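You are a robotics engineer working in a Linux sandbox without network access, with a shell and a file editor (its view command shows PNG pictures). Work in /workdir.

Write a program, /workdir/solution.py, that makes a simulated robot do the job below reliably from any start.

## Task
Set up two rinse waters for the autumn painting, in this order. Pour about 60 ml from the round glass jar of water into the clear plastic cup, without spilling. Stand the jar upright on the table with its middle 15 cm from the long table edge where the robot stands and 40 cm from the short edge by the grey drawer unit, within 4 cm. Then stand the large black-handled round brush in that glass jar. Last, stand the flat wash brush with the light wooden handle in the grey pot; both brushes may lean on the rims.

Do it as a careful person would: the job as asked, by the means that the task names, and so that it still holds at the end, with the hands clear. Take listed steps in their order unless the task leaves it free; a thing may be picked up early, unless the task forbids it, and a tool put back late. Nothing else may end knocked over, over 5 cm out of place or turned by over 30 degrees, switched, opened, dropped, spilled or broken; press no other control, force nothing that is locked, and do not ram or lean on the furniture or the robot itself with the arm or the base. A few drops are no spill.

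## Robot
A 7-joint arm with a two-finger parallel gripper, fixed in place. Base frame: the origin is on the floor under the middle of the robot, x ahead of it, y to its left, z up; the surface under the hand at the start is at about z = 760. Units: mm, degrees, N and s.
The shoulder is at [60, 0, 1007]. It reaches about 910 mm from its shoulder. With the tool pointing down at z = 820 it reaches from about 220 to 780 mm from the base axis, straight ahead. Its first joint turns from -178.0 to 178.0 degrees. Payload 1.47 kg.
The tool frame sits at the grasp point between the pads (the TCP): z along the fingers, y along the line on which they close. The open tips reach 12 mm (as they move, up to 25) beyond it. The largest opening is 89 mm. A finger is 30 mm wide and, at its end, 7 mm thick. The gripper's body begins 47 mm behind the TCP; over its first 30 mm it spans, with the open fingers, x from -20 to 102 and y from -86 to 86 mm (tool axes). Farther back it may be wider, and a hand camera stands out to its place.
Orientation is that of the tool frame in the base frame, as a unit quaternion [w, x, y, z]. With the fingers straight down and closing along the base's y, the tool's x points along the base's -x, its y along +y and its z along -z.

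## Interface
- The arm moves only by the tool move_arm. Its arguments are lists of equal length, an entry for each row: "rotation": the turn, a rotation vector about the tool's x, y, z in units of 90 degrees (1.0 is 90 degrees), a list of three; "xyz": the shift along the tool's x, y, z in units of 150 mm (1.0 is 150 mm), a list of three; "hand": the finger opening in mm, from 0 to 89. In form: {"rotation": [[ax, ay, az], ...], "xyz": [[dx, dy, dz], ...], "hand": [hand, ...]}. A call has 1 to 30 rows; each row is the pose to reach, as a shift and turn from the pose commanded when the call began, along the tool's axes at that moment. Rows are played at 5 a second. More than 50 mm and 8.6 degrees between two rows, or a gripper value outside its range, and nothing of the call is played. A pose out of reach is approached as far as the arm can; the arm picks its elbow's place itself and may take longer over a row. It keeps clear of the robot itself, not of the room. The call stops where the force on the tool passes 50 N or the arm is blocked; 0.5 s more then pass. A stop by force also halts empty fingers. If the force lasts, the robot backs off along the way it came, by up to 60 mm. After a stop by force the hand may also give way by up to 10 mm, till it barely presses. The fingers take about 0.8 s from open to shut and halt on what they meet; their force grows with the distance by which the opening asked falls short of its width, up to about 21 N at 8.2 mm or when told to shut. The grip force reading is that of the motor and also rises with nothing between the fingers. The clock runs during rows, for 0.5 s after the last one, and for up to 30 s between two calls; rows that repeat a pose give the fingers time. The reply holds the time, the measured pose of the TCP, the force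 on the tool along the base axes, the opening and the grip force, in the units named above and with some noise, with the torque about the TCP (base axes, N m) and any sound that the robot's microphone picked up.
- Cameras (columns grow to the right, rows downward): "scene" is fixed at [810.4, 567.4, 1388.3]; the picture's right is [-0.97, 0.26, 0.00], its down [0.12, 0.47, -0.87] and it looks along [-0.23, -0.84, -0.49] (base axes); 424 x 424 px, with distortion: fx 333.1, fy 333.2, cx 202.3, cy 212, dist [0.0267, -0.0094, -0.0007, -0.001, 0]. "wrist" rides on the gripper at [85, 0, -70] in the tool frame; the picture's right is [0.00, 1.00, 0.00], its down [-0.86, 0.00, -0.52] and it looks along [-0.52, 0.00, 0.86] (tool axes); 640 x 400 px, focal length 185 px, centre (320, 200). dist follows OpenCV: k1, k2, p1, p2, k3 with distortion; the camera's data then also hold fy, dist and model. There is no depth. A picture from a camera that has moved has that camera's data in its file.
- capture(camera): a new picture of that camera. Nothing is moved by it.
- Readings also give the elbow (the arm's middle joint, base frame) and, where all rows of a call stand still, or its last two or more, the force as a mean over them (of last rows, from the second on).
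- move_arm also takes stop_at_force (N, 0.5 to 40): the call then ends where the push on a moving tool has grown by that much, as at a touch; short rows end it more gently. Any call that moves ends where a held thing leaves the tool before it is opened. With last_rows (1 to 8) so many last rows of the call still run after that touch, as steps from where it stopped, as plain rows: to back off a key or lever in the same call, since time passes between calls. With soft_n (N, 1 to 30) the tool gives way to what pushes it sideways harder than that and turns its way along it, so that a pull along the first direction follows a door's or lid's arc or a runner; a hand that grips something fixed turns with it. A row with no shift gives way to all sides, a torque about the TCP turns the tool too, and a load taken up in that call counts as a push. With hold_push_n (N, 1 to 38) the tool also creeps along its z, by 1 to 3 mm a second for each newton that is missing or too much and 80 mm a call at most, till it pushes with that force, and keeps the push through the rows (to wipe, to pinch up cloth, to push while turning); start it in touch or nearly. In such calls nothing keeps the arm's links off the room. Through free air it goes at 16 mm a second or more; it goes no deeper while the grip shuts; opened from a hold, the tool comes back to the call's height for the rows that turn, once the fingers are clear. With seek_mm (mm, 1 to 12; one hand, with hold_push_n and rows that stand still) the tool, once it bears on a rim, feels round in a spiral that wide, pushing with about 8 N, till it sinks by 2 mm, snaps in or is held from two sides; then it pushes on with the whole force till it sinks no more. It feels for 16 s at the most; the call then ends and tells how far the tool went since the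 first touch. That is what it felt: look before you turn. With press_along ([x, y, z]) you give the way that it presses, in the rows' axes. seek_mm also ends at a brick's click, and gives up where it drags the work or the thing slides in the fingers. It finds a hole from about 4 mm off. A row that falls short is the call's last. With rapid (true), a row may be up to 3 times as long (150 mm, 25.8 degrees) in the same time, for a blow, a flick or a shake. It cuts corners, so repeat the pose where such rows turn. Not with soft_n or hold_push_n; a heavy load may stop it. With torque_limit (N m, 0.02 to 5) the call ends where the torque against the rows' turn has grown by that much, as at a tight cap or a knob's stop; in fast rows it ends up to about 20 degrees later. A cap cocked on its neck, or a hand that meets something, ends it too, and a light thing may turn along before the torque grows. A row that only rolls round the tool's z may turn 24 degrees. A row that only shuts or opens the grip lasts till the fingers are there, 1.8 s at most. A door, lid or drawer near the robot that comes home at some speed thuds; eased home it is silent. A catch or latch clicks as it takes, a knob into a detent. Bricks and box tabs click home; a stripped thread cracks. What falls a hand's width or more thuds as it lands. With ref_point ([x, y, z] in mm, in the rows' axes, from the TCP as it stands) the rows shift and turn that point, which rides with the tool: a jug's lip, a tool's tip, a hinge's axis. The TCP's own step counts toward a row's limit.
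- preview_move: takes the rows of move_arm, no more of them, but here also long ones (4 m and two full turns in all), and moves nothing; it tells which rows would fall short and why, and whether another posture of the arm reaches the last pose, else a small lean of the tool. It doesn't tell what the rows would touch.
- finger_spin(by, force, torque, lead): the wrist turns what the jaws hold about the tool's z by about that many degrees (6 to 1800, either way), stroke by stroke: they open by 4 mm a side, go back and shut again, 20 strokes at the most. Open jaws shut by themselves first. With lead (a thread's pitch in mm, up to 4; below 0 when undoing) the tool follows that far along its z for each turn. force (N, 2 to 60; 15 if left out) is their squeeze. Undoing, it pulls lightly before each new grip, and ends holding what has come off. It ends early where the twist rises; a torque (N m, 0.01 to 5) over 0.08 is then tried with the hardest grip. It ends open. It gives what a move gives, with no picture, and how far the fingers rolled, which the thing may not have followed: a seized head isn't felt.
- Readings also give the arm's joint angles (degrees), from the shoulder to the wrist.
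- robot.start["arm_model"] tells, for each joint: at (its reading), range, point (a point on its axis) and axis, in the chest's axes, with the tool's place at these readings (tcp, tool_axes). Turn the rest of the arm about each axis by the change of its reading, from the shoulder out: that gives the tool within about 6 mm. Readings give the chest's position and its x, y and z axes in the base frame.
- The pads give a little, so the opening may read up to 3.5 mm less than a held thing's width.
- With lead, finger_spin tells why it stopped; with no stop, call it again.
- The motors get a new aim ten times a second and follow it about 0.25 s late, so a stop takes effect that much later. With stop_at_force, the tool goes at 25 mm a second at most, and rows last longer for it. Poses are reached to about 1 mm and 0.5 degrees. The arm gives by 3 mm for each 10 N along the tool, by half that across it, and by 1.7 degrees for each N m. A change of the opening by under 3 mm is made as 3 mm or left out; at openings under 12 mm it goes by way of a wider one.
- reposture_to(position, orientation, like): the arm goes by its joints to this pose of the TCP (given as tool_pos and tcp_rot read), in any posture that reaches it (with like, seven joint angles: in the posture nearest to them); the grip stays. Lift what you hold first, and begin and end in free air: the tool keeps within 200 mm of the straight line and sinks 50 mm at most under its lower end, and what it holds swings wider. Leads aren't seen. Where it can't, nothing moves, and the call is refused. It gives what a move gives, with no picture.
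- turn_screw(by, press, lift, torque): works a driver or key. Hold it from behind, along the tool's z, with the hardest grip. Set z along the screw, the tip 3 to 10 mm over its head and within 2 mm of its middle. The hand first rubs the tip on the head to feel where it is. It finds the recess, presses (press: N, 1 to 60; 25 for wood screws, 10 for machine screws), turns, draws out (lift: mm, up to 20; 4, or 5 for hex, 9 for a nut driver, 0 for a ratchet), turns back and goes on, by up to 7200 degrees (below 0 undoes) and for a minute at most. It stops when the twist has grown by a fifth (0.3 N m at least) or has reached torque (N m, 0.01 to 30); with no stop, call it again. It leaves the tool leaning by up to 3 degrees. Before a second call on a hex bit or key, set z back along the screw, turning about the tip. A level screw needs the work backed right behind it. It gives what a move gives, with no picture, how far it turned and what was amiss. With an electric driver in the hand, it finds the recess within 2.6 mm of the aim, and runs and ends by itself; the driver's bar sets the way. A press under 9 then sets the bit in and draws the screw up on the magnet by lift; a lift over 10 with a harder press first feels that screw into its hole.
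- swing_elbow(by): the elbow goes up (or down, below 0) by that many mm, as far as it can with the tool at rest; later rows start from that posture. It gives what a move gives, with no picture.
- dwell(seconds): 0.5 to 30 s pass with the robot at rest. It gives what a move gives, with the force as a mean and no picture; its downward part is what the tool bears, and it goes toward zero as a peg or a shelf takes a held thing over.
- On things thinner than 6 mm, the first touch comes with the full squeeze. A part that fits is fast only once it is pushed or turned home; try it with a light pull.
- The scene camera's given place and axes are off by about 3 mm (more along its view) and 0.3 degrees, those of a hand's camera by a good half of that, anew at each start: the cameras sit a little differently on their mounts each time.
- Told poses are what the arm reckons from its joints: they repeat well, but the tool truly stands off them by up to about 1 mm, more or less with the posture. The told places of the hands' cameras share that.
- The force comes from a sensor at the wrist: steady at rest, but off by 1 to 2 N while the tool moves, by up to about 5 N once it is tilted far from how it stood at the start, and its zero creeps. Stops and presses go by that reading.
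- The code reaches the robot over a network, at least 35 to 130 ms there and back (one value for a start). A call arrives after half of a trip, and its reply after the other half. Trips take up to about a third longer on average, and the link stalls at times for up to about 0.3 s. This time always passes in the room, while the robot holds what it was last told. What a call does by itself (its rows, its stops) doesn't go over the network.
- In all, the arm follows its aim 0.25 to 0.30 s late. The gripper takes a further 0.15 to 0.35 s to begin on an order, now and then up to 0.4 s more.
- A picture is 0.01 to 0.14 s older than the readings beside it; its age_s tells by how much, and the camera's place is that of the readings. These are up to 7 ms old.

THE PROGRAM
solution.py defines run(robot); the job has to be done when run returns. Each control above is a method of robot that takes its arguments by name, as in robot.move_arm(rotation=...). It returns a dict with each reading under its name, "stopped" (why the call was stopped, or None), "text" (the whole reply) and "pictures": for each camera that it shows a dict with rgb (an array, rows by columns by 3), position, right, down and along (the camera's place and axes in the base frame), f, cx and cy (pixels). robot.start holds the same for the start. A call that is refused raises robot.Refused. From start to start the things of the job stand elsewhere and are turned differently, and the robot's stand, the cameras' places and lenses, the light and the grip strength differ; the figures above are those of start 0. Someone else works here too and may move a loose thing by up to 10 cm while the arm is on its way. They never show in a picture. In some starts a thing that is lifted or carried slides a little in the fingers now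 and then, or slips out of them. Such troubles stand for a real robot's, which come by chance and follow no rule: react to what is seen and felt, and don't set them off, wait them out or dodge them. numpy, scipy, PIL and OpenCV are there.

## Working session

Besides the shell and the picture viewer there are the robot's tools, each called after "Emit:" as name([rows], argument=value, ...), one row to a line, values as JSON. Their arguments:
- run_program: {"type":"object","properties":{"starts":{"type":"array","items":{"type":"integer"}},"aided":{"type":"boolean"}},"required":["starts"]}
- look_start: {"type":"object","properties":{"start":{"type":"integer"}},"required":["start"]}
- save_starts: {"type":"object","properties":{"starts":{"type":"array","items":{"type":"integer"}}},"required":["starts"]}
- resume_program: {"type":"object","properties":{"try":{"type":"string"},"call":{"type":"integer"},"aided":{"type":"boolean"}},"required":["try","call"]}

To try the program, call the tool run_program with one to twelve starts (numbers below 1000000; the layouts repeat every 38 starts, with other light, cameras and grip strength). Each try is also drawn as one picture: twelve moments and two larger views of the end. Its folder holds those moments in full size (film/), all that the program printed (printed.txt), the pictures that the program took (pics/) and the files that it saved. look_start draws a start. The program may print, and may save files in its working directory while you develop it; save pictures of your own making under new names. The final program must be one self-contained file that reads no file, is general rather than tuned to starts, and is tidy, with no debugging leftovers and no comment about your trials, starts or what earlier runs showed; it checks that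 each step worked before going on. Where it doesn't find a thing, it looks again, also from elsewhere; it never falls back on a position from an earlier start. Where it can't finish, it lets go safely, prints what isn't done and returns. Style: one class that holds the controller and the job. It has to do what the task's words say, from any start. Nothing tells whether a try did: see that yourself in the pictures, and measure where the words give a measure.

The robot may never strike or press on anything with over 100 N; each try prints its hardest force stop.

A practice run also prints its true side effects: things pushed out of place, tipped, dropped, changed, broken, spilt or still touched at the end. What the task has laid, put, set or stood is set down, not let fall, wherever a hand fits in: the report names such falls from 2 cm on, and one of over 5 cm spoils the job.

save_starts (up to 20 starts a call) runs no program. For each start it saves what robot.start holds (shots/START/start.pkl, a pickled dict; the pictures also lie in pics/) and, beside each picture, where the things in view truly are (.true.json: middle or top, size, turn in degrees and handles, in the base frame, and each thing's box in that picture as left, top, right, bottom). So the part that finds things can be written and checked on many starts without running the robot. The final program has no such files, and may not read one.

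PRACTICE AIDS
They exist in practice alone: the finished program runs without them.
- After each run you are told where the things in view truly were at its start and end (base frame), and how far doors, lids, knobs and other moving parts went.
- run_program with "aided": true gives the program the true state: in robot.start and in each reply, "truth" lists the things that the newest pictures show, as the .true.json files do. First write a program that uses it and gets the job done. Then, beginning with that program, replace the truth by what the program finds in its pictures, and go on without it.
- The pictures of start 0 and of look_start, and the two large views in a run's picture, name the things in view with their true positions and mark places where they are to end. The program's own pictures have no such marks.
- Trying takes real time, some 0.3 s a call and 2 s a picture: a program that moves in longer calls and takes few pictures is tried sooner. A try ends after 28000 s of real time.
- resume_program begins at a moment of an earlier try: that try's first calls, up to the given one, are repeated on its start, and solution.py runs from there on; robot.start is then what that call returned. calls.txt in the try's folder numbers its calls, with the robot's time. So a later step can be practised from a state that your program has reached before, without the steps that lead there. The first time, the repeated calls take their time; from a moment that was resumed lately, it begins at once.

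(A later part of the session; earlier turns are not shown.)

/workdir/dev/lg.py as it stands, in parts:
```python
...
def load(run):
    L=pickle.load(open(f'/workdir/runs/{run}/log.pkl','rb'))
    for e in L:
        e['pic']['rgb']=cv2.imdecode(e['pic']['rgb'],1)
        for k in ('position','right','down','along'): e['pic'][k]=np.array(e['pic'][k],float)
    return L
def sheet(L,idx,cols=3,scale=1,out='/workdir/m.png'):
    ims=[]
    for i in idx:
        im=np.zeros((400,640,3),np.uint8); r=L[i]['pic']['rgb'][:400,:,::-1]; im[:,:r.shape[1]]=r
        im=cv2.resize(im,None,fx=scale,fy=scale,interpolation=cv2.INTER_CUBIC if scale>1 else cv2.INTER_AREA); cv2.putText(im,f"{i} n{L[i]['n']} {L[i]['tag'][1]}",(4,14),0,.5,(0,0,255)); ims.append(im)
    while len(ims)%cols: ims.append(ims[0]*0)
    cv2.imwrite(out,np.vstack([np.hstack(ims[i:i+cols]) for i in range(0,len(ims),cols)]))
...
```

Emit:
run_program(starts=[2,0,30,34,10,21], aided=true)

```text
start 2: the program ran to its end; ended at 110 s after 63 calls; force stops 0; side effects: rinse cup tipped; spilled 66 ml or g; rinse cup was pushed out of place; rinse cup is still touched; something was spilt; picture: runs/010_start2/film.png
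truly, at the start (base frame, mm): glass water jar middle [764.0, -199.0, 808.0], turned 20.0 degrees; clear plastic cup middle [474.0, 86.0, 808.0], turned 140.0 degrees; painting table front top [375.0, 180.0, 760.0], turned -90.0 degrees; large round brush middle [567.0, 25.0, 766.0], turned 82.0 degrees; flat wash brush middle [648.0, -551.0, 766.0], turned 104.0 degrees; grey brush pot middle [306.0, -446.0, 820.0], turned -104.0 degrees; colour swatch panel middle [570.0, -340.0, 762.0], turned -93.0 degrees
truly, at the end (base frame, mm): glass water jar middle [392.0, -305.0, 808.0], turned -62.0 degrees; clear plastic cup middle [482.0, 58.0, 937.0], turned -133.0 degrees; painting table front top [375.0, 180.0, 760.0], turned -90.0 degrees; large round brush middle [567.0, 25.0, 766.0], turned 82.0 degrees; flat wash brush middle [648.0, -551.0, 766.0], turned 104.0 degrees; grey brush pot middle [306.0, -446.0, 820.0], turned -104.0 degrees; easel frame middle [704.0, 284.0, 887.0], turned to 33.2 degrees (shut 33.0, open 60.0); autumn painting middle [698.0, 297.0, 898.0], turned -90.0 degrees; mixing tray middle [732.0, -3.0, 771.0], turned -91.0 degrees; paint palette middle [738.0, -6.0, 771.0], turned -91.0 degrees; table easel middle [730.0, 275.0, 784.0], turned -90.0 degrees
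truly, parts that move: water spray bottle trigger turns from 0 (shut) to 20 (open) degrees: -0 at the start, -0 to -0 on the way, -0 at the end; easel frame turns from 33 (shut) to 60 (open) degrees: 33.2 at the start, 33.2 to 33.2 on the way, 33.2 at the end; easel prop turns from 0 (shut) to -30 (open) degrees: 0.2 at the start, 0.2 to 0.2 on the way, 0.2 at the end
  [0 t=0] prepare 22.6 extra 0.0 entry 10.7 False [137.3  17.7   0.    0. ] [ -93.6  -16.7   46.8   97.3 -152.5  -74.3  141.3]
  [2 t=6] prepare 14.7 extra 0.0 entry 11.9 False [190.2  66.2   0.    0. ] [-67.4   8.9  -7.3  92.3  24.3  73.8 -80.3]
  [4 t=11] prepare 22.7 extra 13.3 entry 5.1 True [129.   45.7   0.    0. ] [ -56.7  -12.     9.9  111.8   20.2   94.3 -128.2]
  [6 t=15] prepare 6.7 extra 0.0 entry 4.6 True [188.8  54.4   0.    0. ] [-39.9   7.4  26.6 110.6  15.8  23.6 -27. ]
  [8 t=18] prepare 53.0 extra 3.1 entry 8.4 False [39.9 27.1  0.  81.9] [-28.7  52.1   9.3 103.9 -18.  -36.6   0.3]
  [19 t=31] pre 79.2 [ 0. -0.  0.] 28.0
  [25 t=37] carry 31.6 50 45.4 5 [85.4 17.3  0.  36.5] [44.3 10.6  0.  80.3]
  [41 t=67] carry 47.7 50 47.7 4 [ 85.4  14.1   0.  208.6] [44.3  9.9  0.  59.3]
  [52 t=91] prepare 21.7 extra 0.0 entry 11.0 False [ 50.   29.1   0.  153.8] [-22.4   9.7  59.1 124.9 -53.6  82.7 -43.3]

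start 0: the program ran to its end; ended at 100 s after 61 calls; force stops 0; side effects: rinse cup tipped; spilled 65 ml or g; rinse cup was pushed out of place; rinse cup is still touched; something was spilt; picture: runs/010_start0/film.png
truly, at the start (base frame, mm): glass water jar middle [943.0, 16.0, 808.0], turned 151.0 degrees; clear plastic cup middle [377.0, -277.0, 808.0], turned -123.0 degrees; painting table front top [325.0, 80.0, 760.0], turned -90.0 degrees; large round brush middle [517.0, -75.0, 766.0], turned 82.0 degrees; flat wash brush middle [580.0, -650.0, 766.0], turned 86.0 degrees; grey brush pot middle [328.0, -712.0, 820.0], turned 7.0 degrees; colour swatch panel middle [520.0, -440.0, 762.0], turned -93.0 degrees
truly, at the end (base frame, mm): glass water jar middle [345.0, -403.0, 808.0], turned 143.0 degrees; clear plastic cup middle [396.0, -257.0, 937.0], turned 18.0 degrees; painting table front top [325.0, 80.0, 760.0], turned -90.0 degrees; large round brush middle [517.0, -75.0, 766.0], turned 82.0 degrees; flat wash brush middle [580.0, -650.0, 766.0], turned 86.0 degrees; grey brush pot middle [328.0, -712.0, 820.0], turned 7.0 degrees; colour swatch panel middle [520.0, -440.0, 762.0], turned -93.0 degrees; mixing tray middle [682.0, -103.0, 771.0], turned -91.0 degrees; blue wash dish middle [690.0, -450.0, 781.0], turned -90.0 degrees; paint palette middle [688.0, -106.0, 771.0], turned -91.0 degrees; rigger brush middle [490.0, -650.0, 763.0], turned 88.0 degrees; fine round brush middle [535.0, -650.0, 763.0], turned 93.0 degrees
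truly, parts that move: easel top clamp slides from 0 (shut) to 85 (open) mm: -0 at the start, -0 to -0 on the way, -0 at the end; easel prop turns from 0 (shut) to -30 (open) degrees: 0.2 at the start, 0.2 to 0.2 on the way, 0.2 at the end; easel frame turns from 33 (shut) to 60 (open) degrees: 33.2 at the start, 33.2 to 33.2 on the way, 33.2 at the end
  [0 t=0] prepare 16.5 extra 0.0 entry 11.2 True [74.6 36.3  0.   0. ] [  7.7 -43.3 -22.6 128.7 -15.4  67.2   0.2]
  [2 t=6] prepare 13.5 extra 0.0 entry 9.0 True [226.7  54.5   0.    0. ] [  60.9  -47.9 -106.3   62.5  -26.    85.5  -59.6]
  [4 t=9] prepare 18.6 extra 8.3 entry 5.6 True [126.5  45.4   0.    0. ] [ 17.  -52.5 -55.6 119.6 -18.5  90.5 -77.9]
  [6 t=12] prepare 9.6 extra 0.0 entry 6.1 True [195.3  52.8   0.    0. ] [  84.   -14.8 -105.7  112.2    7.1   26.4  -32.5]
  [8 t=15] prepare 81.9 extra 13.2 entry 8.8 False [ 9.5 28.   0.  77.2] [ -1.5  90.   -3.3  19.   86.4  27.9 -93. ]
  [19 t=31] pre 79.5 [0. 0. 0.] 20.1
  [25 t=37] carry 27.0 35 28.7 13 [104.1  31.9   0.   89. ] [53.7 32.2  0.  88.2]
  [41 t=66] carry 25.6 35 25.6 11 [138.   37.    0.   19.1] [37.7 23.6  0.  41.7]
  [50 t=79] prepare 27.8 extra 0.0 entry 15.2 False [ 44.2  22.6   0.  152.3] [-35.3   5.  -29.2 126.2  50.   78.2  46.2]

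start 30: the program ran to its end; ended at 134 s after 65 calls; force stops 0; side effects: rinse cup tipped; spilled 91 ml or g; rinse cup was pushed out of place; rinse cup is still touched; something was spilt; picture: runs/010_start30/film.png
truly, at the start (base frame, mm): glass water jar middle [958.0, -54.0, 808.0], turned -94.0 degrees; clear plastic cup middle [284.0, -84.0, 808.0], turned 61.0 degrees; painting table front top [325.0, 280.0, 760.0], turned -90.0 degrees; large round brush middle [517.0, 125.0, 766.0], turned 82.0 degrees; flat wash brush middle [580.0, -450.0, 766.0], turned 86.0 degrees; grey brush pot middle [346.0, -462.0, 820.0], turned -27.0 degrees
truly, at the end (base frame, mm): glass water jar middle [344.0, -198.0, 808.0], turned -31.0 degrees; clear plastic cup middle [286.0, -74.0, 936.0], turned -155.0 degrees; painting table front top [325.0, 280.0, 760.0], turned -90.0 degrees; large round brush middle [517.0, 125.0, 766.0], turned 82.0 degrees; flat wash brush middle [580.0, -450.0, 766.0], turned 86.0 degrees; grey brush pot middle [346.0, -462.0, 820.0], turned -27.0 degrees; colour swatch panel middle [520.0, -240.0, 762.0], turned -93.0 degrees; rigger brush middle [490.0, -450.0, 763.0], turned 88.0 degrees
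truly, parts that move: water spray bottle trigger turns from 0 (shut) to 20 (open) degrees: -0 at the start, -0 to -0 on the way, -0 at the end; dial turns from 0 (shut) to 355 (open) degrees: 0 at the start, 0 to 0 on the way, 0 at the end
  [0 t=0] prepare 22.7 extra 0.0 entry 10.8 False [137.4  17.6   0.    0. ] [ -93.6  -16.7   46.8   97.3 -152.5  -74.4  141.3]
  [2 t=7] prepare 16.0 extra 0.0 entry 12.2 False [127.8  49.2   0.    0. ] [-87.6 -12.7   9.7 115.8  25.7  73.4 -84.8]
  [4 t=14] prepare 31.9 extra 19.3 entry 6.7 True [96.3 37.   0.   0. ] [ -65.7  -20.1   10.6  125.6   27.3  100.3 -138. ]
  [7 t=18] prepare 9.8 extra 0.0 entry 6.0 True [129.5  40.8   0.    0. ] [-68.2 -12.   61.7 124.2  33.4  23.2 -29.5]
  [9 t=22] prepare 70.2 extra 9.1 entry 4.4 True [41.9 28.9  0.  88.7] [-12.3  89.1  30.1  31.6 -13.    2.1 -21.3]
  [20 t=52] pre 78.5 [-6.  -0.6 -0. ] 27.9
  [27 t=60] carry 44.0 35 38.4 3 [ 84.   15.9   0.  196.3] [59.  17.6  0.  75.6]
  [43 t=89] carry 43.7 70 43.7 14 [ 99.2  20.4   0.  212.1] [44.4 32.7  0.  53.4]
  [54 t=113] prepare 50.2 extra 0.0 entry 14.8 False [ 46.6   4.    0.  167. ] [  32.8 -110.3  -75.   147.2  -40.1   97.   117. ]

start 34: the program ran to its end; ended at 115 s after 64 calls; force stops 0; side effects: rinse cup tipped; spilled 78 ml or g; rinse cup was pushed out of place; rinse cup is still touched; something was spilt; picture: runs/010_start34/film.png
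truly, at the start (base frame, mm): glass water jar middle [935.0, 84.0, 808.0], turned 120.0 degrees; clear plastic cup middle [235.0, 218.0, 808.0], turned -24.0 degrees; painting table front top [325.0, 580.0, 760.0], turned -90.0 degrees; large round brush middle [517.0, 425.0, 766.0], turned 82.0 degrees; flat wash brush middle [577.0, -139.0, 766.0], turned -86.0 degrees; grey brush pot middle [408.0, -142.0, 820.0], turned -90.0 degrees; water spray bottle trigger middle [709.0, -201.0, 940.0], turned to -0.0 degrees (shut 0.0, open 20.0); rigger brush middle [490.0, -150.0, 763.0], turned 88.0 degrees; colour swatch panel middle [520.0, 60.0, 762.0], turned -93.0 degrees; fine round brush middle [535.0, -150.0, 763.0], turned 93.0 degrees
truly, at the end (base frame, mm): glass water jar middle [340.0, 91.0, 808.0], turned 49.0 degrees; clear plastic cup middle [214.0, 239.0, 935.0], turned 91.0 degrees; painting table front top [325.0, 580.0, 760.0], turned -90.0 degrees; large round brush middle [517.0, 425.0, 766.0], turned 82.0 degrees; flat wash brush middle [577.0, -139.0, 766.0], turned -86.0 degrees; grey brush pot middle [408.0, -142.0, 820.0], turned -90.0 degrees; colour swatch panel middle [520.0, 60.0, 762.0], turned -93.0 degrees
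truly, parts that move: water spray bottle trigger turns from 0 (shut) to 20 (open) degrees: -0 at the start, -0 to -0 on the way, -0 at the end
  [0 t=0] prepare 26.5 extra 0.0 entry 14.6 False [137.3  17.6   0.    0. ] [ -93.6  -16.7   46.7   97.4 -152.5  -74.4  141.3]
  [0 t=0] prepare 43.7 extra 0.0 entry 16.8 False [131.2   4.3   0.    0. ] [ -53.   -11.2   21.5   96.4 -170.7  -69.5  167.7]
  [0 t=0] prepare 49.1 extra 0.0 entry 38.0 False [29.5 37.9  0.   0. ] [-69.9 -44.6  25.1 127.1  33.7  75.5 -41.5]
  [2 t=5] prepare 35.2 extra 13.3 entry 17.5 True [125.1  44.    0.    0. ] [ -49.9  -12.8   -0.5  112.5   17.3   95.4 -131. ]
  [4 t=8] prepare 18.1 extra 0.0 entry 13.5 False [176.5  35.    0.    0. ] [103.7 -33.  -19.8 130.  -34.   81.6  92. ]
  [6 t=14] prepare 9.3 extra 0.0 entry 5.6 True [130.1  54.2   0.    0. ] [ 85.5  10.9 -61.5 110.8 -17.7  28.   40.6]
  [8 t=17] prepare 120.3 extra 4.2 entry 8.3 False [ 1.4 39.7  0.  71.2] [  3.3  78.3   6.5  38.1 -86.4  18.1  88.6]
  [19 t=45] pre 80.1 [ 0. -0.  0.] 28.0
  [25 t=50] carry 49.2 70 56.8 2 [106.9  13.2   0.  100.7] [26.4  6.2  0.  47. ]
  [42 t=84] carry 55.6 35 55.6 4 [99.1 23.7  0.  21.8] [ 9.   9.1  0.  43.1]
  [51 t=99] prepare 41.8 extra 0.0 entry 14.0 True [ 39.6   5.5   0.  154.6] [ 56.1 -26.3 -36.6 153.2  32.7  71.7  53.1]

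start 10: the program ran to its end; ended at 116 s after 63 calls; force stops 0; side effects: rinse cup tipped; spilled 66 ml or g; rinse cup was pushed out of place; rinse cup is still touched; something was spilt; picture: runs/010_start10/film.png
truly, at the start (base frame, mm): glass water jar middle [958.0, -8.0, 808.0], turned -129.0 degrees; clear plastic cup middle [318.0, 10.0, 808.0], turned 72.0 degrees; painting table front top [325.0, 180.0, 760.0], turned -90.0 degrees; large round brush middle [517.0, 25.0, 766.0], turned 82.0 degrees; flat wash brush middle [580.0, -550.0, 766.0], turned 86.0 degrees; grey brush pot middle [366.0, -608.0, 820.0], turned 11.0 degrees; colour swatch panel middle [520.0, -340.0, 762.0], turned -93.0 degrees
truly, at the end (base frame, mm): glass water jar middle [340.0, -306.0, 808.0], turned -54.0 degrees; clear plastic cup middle [317.0, -19.0, 936.0], turned -53.0 degrees; painting table front top [325.0, 180.0, 760.0], turned -90.0 degrees; large round brush middle [517.0, 25.0, 766.0], turned 82.0 degrees; flat wash brush middle [580.0, -550.0, 766.0], turned 86.0 degrees; grey brush pot middle [366.0, -608.0, 820.0], turned 11.0 degrees; mixing tray middle [682.0, -3.0, 771.0], turned -91.0 degrees; paint palette middle [688.0, -6.0, 771.0], turned -91.0 degrees; colour swatch panel middle [520.0, -340.0, 762.0], turned -93.0 degrees; easel frame middle [654.0, 284.0, 887.0], turned to 33.2 degrees (shut 33.0, open 60.0); autumn painting middle [648.0, 297.0, 898.0], turned -90.0 degrees
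truly, parts that move: easel top clamp slides from 0 (shut) to 85 (open) mm: -0 at the start, -0 to -0 on the way, -0 at the end; easel frame turns from 33 (shut) to 60 (open) degrees: 33.2 at the start, 33.2 to 33.2 on the way, 33.2 at the end; easel prop turns from 0 (shut) to -30 (open) degrees: 0.2 at the start, 0.2 to 0.2 on the way, 0.2 at the end
  [0 t=0] prepare 17.4 extra 0.0 entry 12.2 True [78.  36.3  0.   0. ] [  8.7 -43.6 -23.2 128.7 -16.1  67.4   0.8]
  [2 t=6] prepare 11.1 extra 0.0 entry 7.3 True [165.3  64.1   0.    0. ] [ 32.7 -42.9 -84.3  94.6 -24.6  75.9 -52.1]
  [4 t=9] prepare 21.2 extra 8.3 entry 6.8 True [113.5  31.2   0.    0. ] [ 13.4 -63.6 -42.3 133.8 -16.8  90.  -64.3]
  [6 t=11] prepare 8.9 extra 0.0 entry 6.1 True [164.1  43.9   0.    0. ] [ 48.   -5.1 -62.5 121.1  15.7  22.3 -28.5]
  [8 t=14] prepare 81.3 extra 6.0 entry 9.1 False [15.2 26.1  0.  98.1] [ -5.8  91.9  15.8  23.5 -37.5   3.9  20.8]
  [19 t=47] pre 78.9 [-4.  0. -0.] 27.7
  [26 t=54] carry 45.5 35 46.4 16 [103.6  17.5   0.  138.2] [59.4  8.6  0.  49.6]
  [42 t=82] carry 42.4 50 42.4 15 [138.   25.7   0.   90.5] [43.1 18.3  0.  36.8]
  [52 t=100] prepare 41.7 extra 0.0 entry 10.9 True [ 33.7   5.3   0.  128.3] [-106.9   23.1  145.8  148.6  -44.9   94.3  -29.6]

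start 21: the program ran to its end; ended at 90 s after 61 calls; force stops 0; side effects: rinse cup tipped; spilled 64 ml or g; rinse cup was pushed out of place; rinse cup is still touched; something was spilt; picture: runs/010_start21/film.png
truly, at the start (base frame, mm): glass water jar middle [746.0, -211.0, 808.0], turned -21.0 degrees; clear plastic cup middle [392.0, -125.0, 808.0], turned -127.0 degrees; painting table front top [325.0, 180.0, 760.0], turned -90.0 degrees; large round brush middle [517.0, 25.0, 766.0], turned 82.0 degrees; flat wash brush middle [580.0, -550.0, 766.0], turned 86.0 degrees; grey brush pot middle [333.0, -539.0, 820.0], turned 106.0 degrees; autumn painting middle [648.0, 297.0, 898.0], turned -90.0 degrees; easel frame middle [654.0, 284.0, 887.0], turned to 33.2 degrees (shut 33.0, open 60.0); mixing tray middle [682.0, -3.0, 771.0], turned -91.0 degrees; paint palette middle [688.0, -6.0, 771.0], turned -91.0 degrees
truly, at the end (base frame, mm): glass water jar middle [339.0, -306.0, 808.0], turned -162.0 degrees; clear plastic cup middle [405.0, -102.0, 937.0], turned 76.0 degrees; painting table front top [325.0, 180.0, 760.0], turned -90.0 degrees; large round brush middle [517.0, 25.0, 766.0], turned 82.0 degrees; flat wash brush middle [580.0, -550.0, 766.0], turned 86.0 degrees; grey brush pot middle [333.0, -539.0, 820.0], turned 106.0 degrees; colour swatch panel middle [520.0, -340.0, 762.0], turned -93.0 degrees; mixing tray middle [682.0, -3.0, 771.0], turned -91.0 degrees; paint palette middle [688.0, -6.0, 771.0], turned -91.0 degrees; blue wash dish middle [690.0, -350.0, 781.0], turned -90.0 degrees
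truly, parts that move: easel frame turns from 33 (shut) to 60 (open) degrees: 33.2 at the start, 33.2 to 33.2 on the way, 33.2 at the end; water spray bottle trigger turns from 0 (shut) to 20 (open) degrees: -0 at the start, -0 to -0 on the way, -0 at the end
  [0 t=0] prepare 15.6 extra 0.0 entry 11.1 False [103.   36.7   0.    0. ] [ 15.7 -45.8 -27.  128.3 -21.2  69.1   5.2]
  [2 t=4] prepare 10.7 extra 0.0 entry 6.8 True [170.3  61.7   0.    0. ] [ 33.8 -48.1 -81.1  94.2 -30.5  78.3 -48.3]
  [4 t=8] prepare 21.0 extra 8.3 entry 6.7 True [128.2  31.5   0.    0. ] [ 18.2 -67.5 -43.3 133.5 -20.3  91.8 -59.9]
  [6 t=10] prepare 9.1 extra 0.0 entry 6.1 True [169.5  43.6   0.    0. ] [ 59.   -8.5 -72.8 121.4   7.4  21.6 -22.5]
  [8 t=14] prepare 54.6 extra 3.1 entry 8.1 False [37.5 25.3  0.  73.3] [ -5.5  54.2 -25.9 103.6 -29.7 -45.8  34.8]
  [19 t=27] pre 80.0 [ 0. -0.  0.] 27.9
  [25 t=33] carry 32.2 35 33.1 0 [138.   39.5   0.   24.1] [21.5 33.6  0.  36. ]
  [41 t=60] carry 32.5 35 32.5 0 [129.   43.2   0.   40.9] [21.5 37.3  0.  36.5]
  [50 t=74] prepare 23.2 extra 0.0 entry 8.5 True [ 40.5  21.3   0.  109.6] [  85.4   13.1 -135.3  140.9   54.9   81.8   42.1]
```

```bash
cd /workdir; python3 - <<'E'
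import sys; sys.path.insert(0,'dev')
import lg,cv2,numpy as np
A=[];allt={}
for s in (2,0,30,34,10,21):
    L=lg.load('010_start%d'%s)
    print(s,end=' ')
    for e in L[7:16]:
        t=e['truth']['jar']; T=e['tool']; loc=np.linalg.inv(T)@np.r_[t['centre'],1]
        print('[%.0f %.0f %.0f t%d/%d g%.1f]'%(*loc[:3],t['tilt'],np.degrees(np.arccos(T[2,2]*1)*1 if T[2,0]>0 else 2*np.pi-np.arccos(T[2,2]))-90,e['gap']),end='')
    print(' F',L[9]['reply']['grasp_force'])
    T=L[-1]['table']['top']; o=np.array([T[0]-135,T[1]-885,0])
    for k,t in L[-1]['all'].items():
        if 'centre' in t: allt[k]=(np.array(t['centre'])-o,t.get('size'),t.get('yaw'))
    A+=[L[9],L[14]]
for k,v in allt.items(): print(k,*v)
lg.sheet(A,range(12),4,.75)
E
```

```text
2 [-24 -1 23 t0/28 g88.7][-7 1 15 t0/28 g88.4][-7 -1 15 t0/28 g84.0][-8 0 15 t0/28 g84.0][-8 -0 15 t45/72 g84.0][-9 -0 15 t50/78 g84.0][-8 -0 15 t45/73 g84.0][-9 -0 15 t50/78 g84.0][-9 -1 15 t0/28 g84.0] F 27.8
0 [-32 -0 12 t0/19 g88.8][-17 0 8 t0/20 g88.8][-19 -1 10 t0/20 g82.0][-18 -0 10 t0/20 g82.0][-18 -0 10 t45/64 g82.0][-19 0 9 t50/70 g82.0][-21 0 12 t40/65 g81.5][-20 0 12 t45/70 g81.5][-24 -0 14 t5/20 g80.5] F 20.2
30 [-21 -0 28 t0/27 g88.7][-4 -1 17 t0/28 g88.4][-6 -1 18 t0/28 g83.0][-8 0 24 t6/28 g80.2][-8 1 23 t50/72 g80.2][-7 0 23 t55/77 g80.2][-8 1 23 t51/73 g80.2][-7 -0 24 t55/77 g80.2][-8 -0 23 t5/28 g80.2] F 27.5
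34 [-25 -0 23 t0/28 g88.8][-7 -1 14 t0/27 g88.8][-7 -1 14 t0/28 g84.8][-8 -1 21 t3/27 g81.5][-8 -1 21 t48/72 g81.5][-8 -0 21 t53/78 g81.5][-8 -0 21 t48/73 g81.5][-8 -0 20 t53/77 g81.5][-8 -0 21 t3/28 g81.5] F 27.3
10 [-19 -1 25 t0/28 g88.8][-6 -0 13 t0/28 g88.8][-6 0 13 t0/28 g84.3][-7 0 13 t0/27 g84.3][-8 0 13 t45/73 g84.3][-8 0 13 t50/77 g84.3][-8 1 14 t45/72 g84.3][-8 1 13 t50/78 g84.3][-8 0 13 t0/27 g84.3] F 27.6
21 [-24 -1 23 t0/28 g88.7][-6 -0 13 t0/27 g88.7][-6 -1 14 t0/27 g84.4][-4 -0 14 t0/27 g84.4][-4 0 14 t44/72 g84.4][-4 -0 14 t50/77 g84.4][-4 0 14 t45/72 g84.4][-4 0 14 t49/77 g84.4][-4 -0 14 t0/28 g84.4] F 28.0
glass water jar [149. 399. 808.] [88.0, 86.0, 96.0] -162.0
clear plastic cup [202. 580. 808.] [81.0, 79.0, 96.0] -127.0
large round brush [327. 730. 766.] [235.0, 12.0, 12.0] 82.0
flat wash brush [390. 155. 766.] [210.0, 18.0, 12.0] 86.0
grey brush pot [143. 166. 820.] [102.0, 100.0, 120.0] 106.0
colour swatch panel [330. 365. 762.] [150.0, 105.0, 4.0] -93.0
rigger brush [300. 155. 763.] [200.0, 7.0, 7.0] 88.0
fine round brush [345. 155. 763.] [190.0, 7.0, 7.0] 93.0
paint palette [498. 699. 771.] [200.0, 309.0, 22.0] -91.0
mixing tray [492. 702. 771.] [122.0, 220.0, 16.0] -91.0
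blue wash dish [500. 355. 781.] [88.0, 86.0, 43.0] -90.0
yellow wash dish [620. 355. 781.] [88.0, 86.0, 43.0] -90.0
sponge [510. 225. 776.] None None
masking tape [660. 215. 772.] [112.0, 112.0, 25.0] -90.0
water spray bottle trigger [519. 104. 940.] None None
lid [886. 513. 770.] [14.0, 14.0, 11.0] -6.0
cerulean paint tube [853. 536. 768.] [31.0, 19.0, 84.0] -170.0
easel frame [464. 989. 887.] None None
autumn painting [ 458. 1002.  898.] [305.0, 224.0, 12.0] -90.0
table easel [490. 980. 784.] [258.0, 340.0, 47.0] -90.0
grey drawing board [ 488. 1056.  908.] [406.0, 305.0, 4.0] -90.0
easel prop [574. 987. 820.] None None
easel top clamp [ 616.  987. 1006.] None None
crimson paint tube [891. 553. 768.] [31.0, 19.0, 84.0] -6.0
sap green paint tube [897. 674. 768.] [31.0, 19.0, 84.0] 10.0
kitchen roll [860. 250. 875.] [112.0, 112.0, 230.0] -90.0
measuring jug [810. 105. 832.] [173.0, 120.0, 145.0] 110.0
water spray bottle [530.  75. 872.] [99.0, 52.0, 225.0] -70.0
dial [660.  75. 808.] None None
```

View /workdir/m.png

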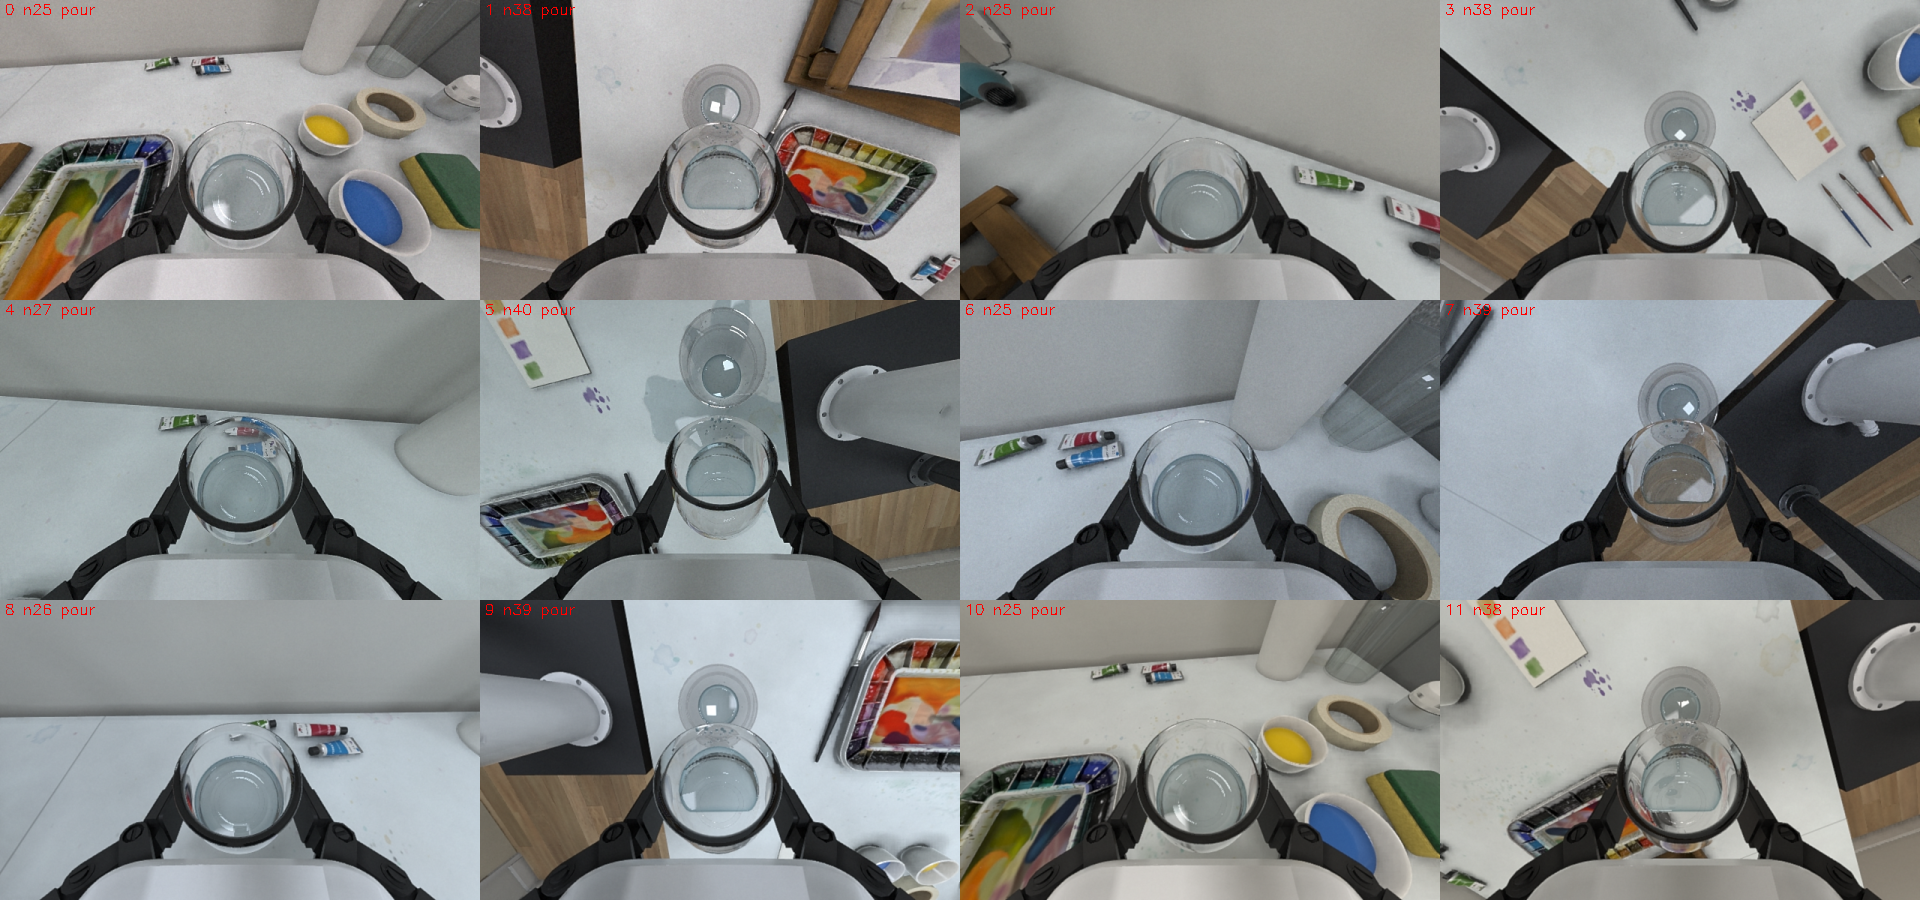

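```bash
cd /workdir; python3 dev/lg.py 010_start30 | cut -c1-170 | sed -n 8,22p;  python3 dev/lg.py 010_start30 3 1 9 10 11 12 13 15
```

```text
7 18 t49 take_jar [943. -56. 840.] gap 88.7 | 
8 24 t57 take_jar [944. -55. 820.] gap 88.4 | jar [957. -53. 808.] y-87 t0
9 27 t60 pour [944. -55. 855.] gap 83.0 | jar [957. -53. 841.] y-88 t0
10 30 t71 pour [297. -37. 950.] gap 80.2 | jar [292. -54. 932.] y163 t6
11 32 t74 pour [300. -26. 920.] gap 80.2 | jar [299. -25. 896.] y164 t50; cup [291. -62. 815.] y60 t26
12 35 t77 pour [307.  -3. 918.] gap 80.2 | jar [307.  -1. 894.] y164 t55; cup [296. -45. 813.] y57 t44
13 37 t83 pour [308.  -3. 921.] gap 80.2 | jar [307.  -2. 897.] y164 t51; cup [ 278. -102.  808.] y102 t0
14 40 t86 pour [306.  -4. 918.] gap 80.2 | jar [307.  -2. 893.] y164 t55
15 43 t89 park_jar [303. -15. 937.] gap 80.2 | jar [299. -31. 919.] y163 t5
16 53 t112 park_jar [ 305. -265.  989.] gap 88.7 | jar [ 344. -198.  808.] y-31 t0
17 56 t120 dump [ 314.   33. 1055.] gap 88.7 | 
18 58 t122 dump [305.  -1. 919.] gap 88.7 | 
19 60 t124 dump [294. -46. 857.] gap 88.7 | 
20 62 t125 dump [279. -98. 832.] gap 88.7 | 
```

View /workdir/m.png

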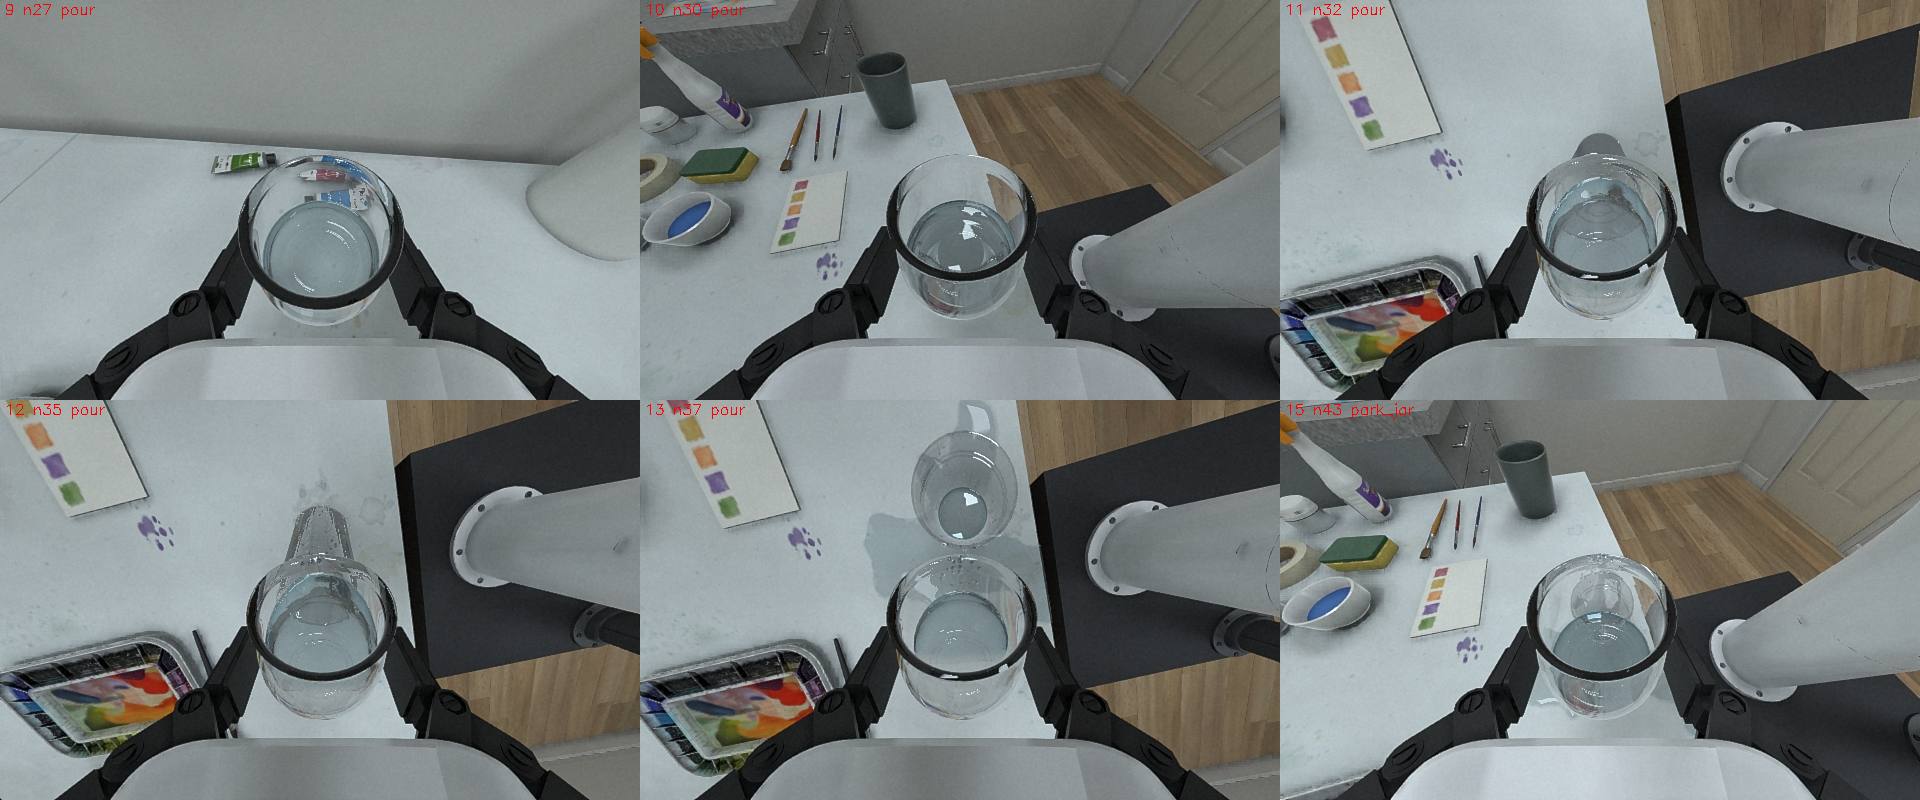

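```bash
cd /workdir; python3 - <<'E'
import sys; sys.path.insert(0,'dev')
import lg,cv2,numpy as np
A=[];B=[]
for s in (2,0,34,21):
    L=lg.load('010_start%d'%s)
    A.append(cv2.resize(L[8]['pic']['rgb'][140:350,220:420],None,fx=2.4,fy=2.4,interpolation=cv2.INTER_CUBIC))
    B.append(cv2.resize(L[14]['pic']['rgb'][70:340,220:420],None,fx=2.4,fy=2.4,interpolation=cv2.INTER_CUBIC))
cv2.imwrite('m.png',np.vstack([np.hstack(A),np.hstack(B)])[...,::-1])
E
```

```text
(no output)
```

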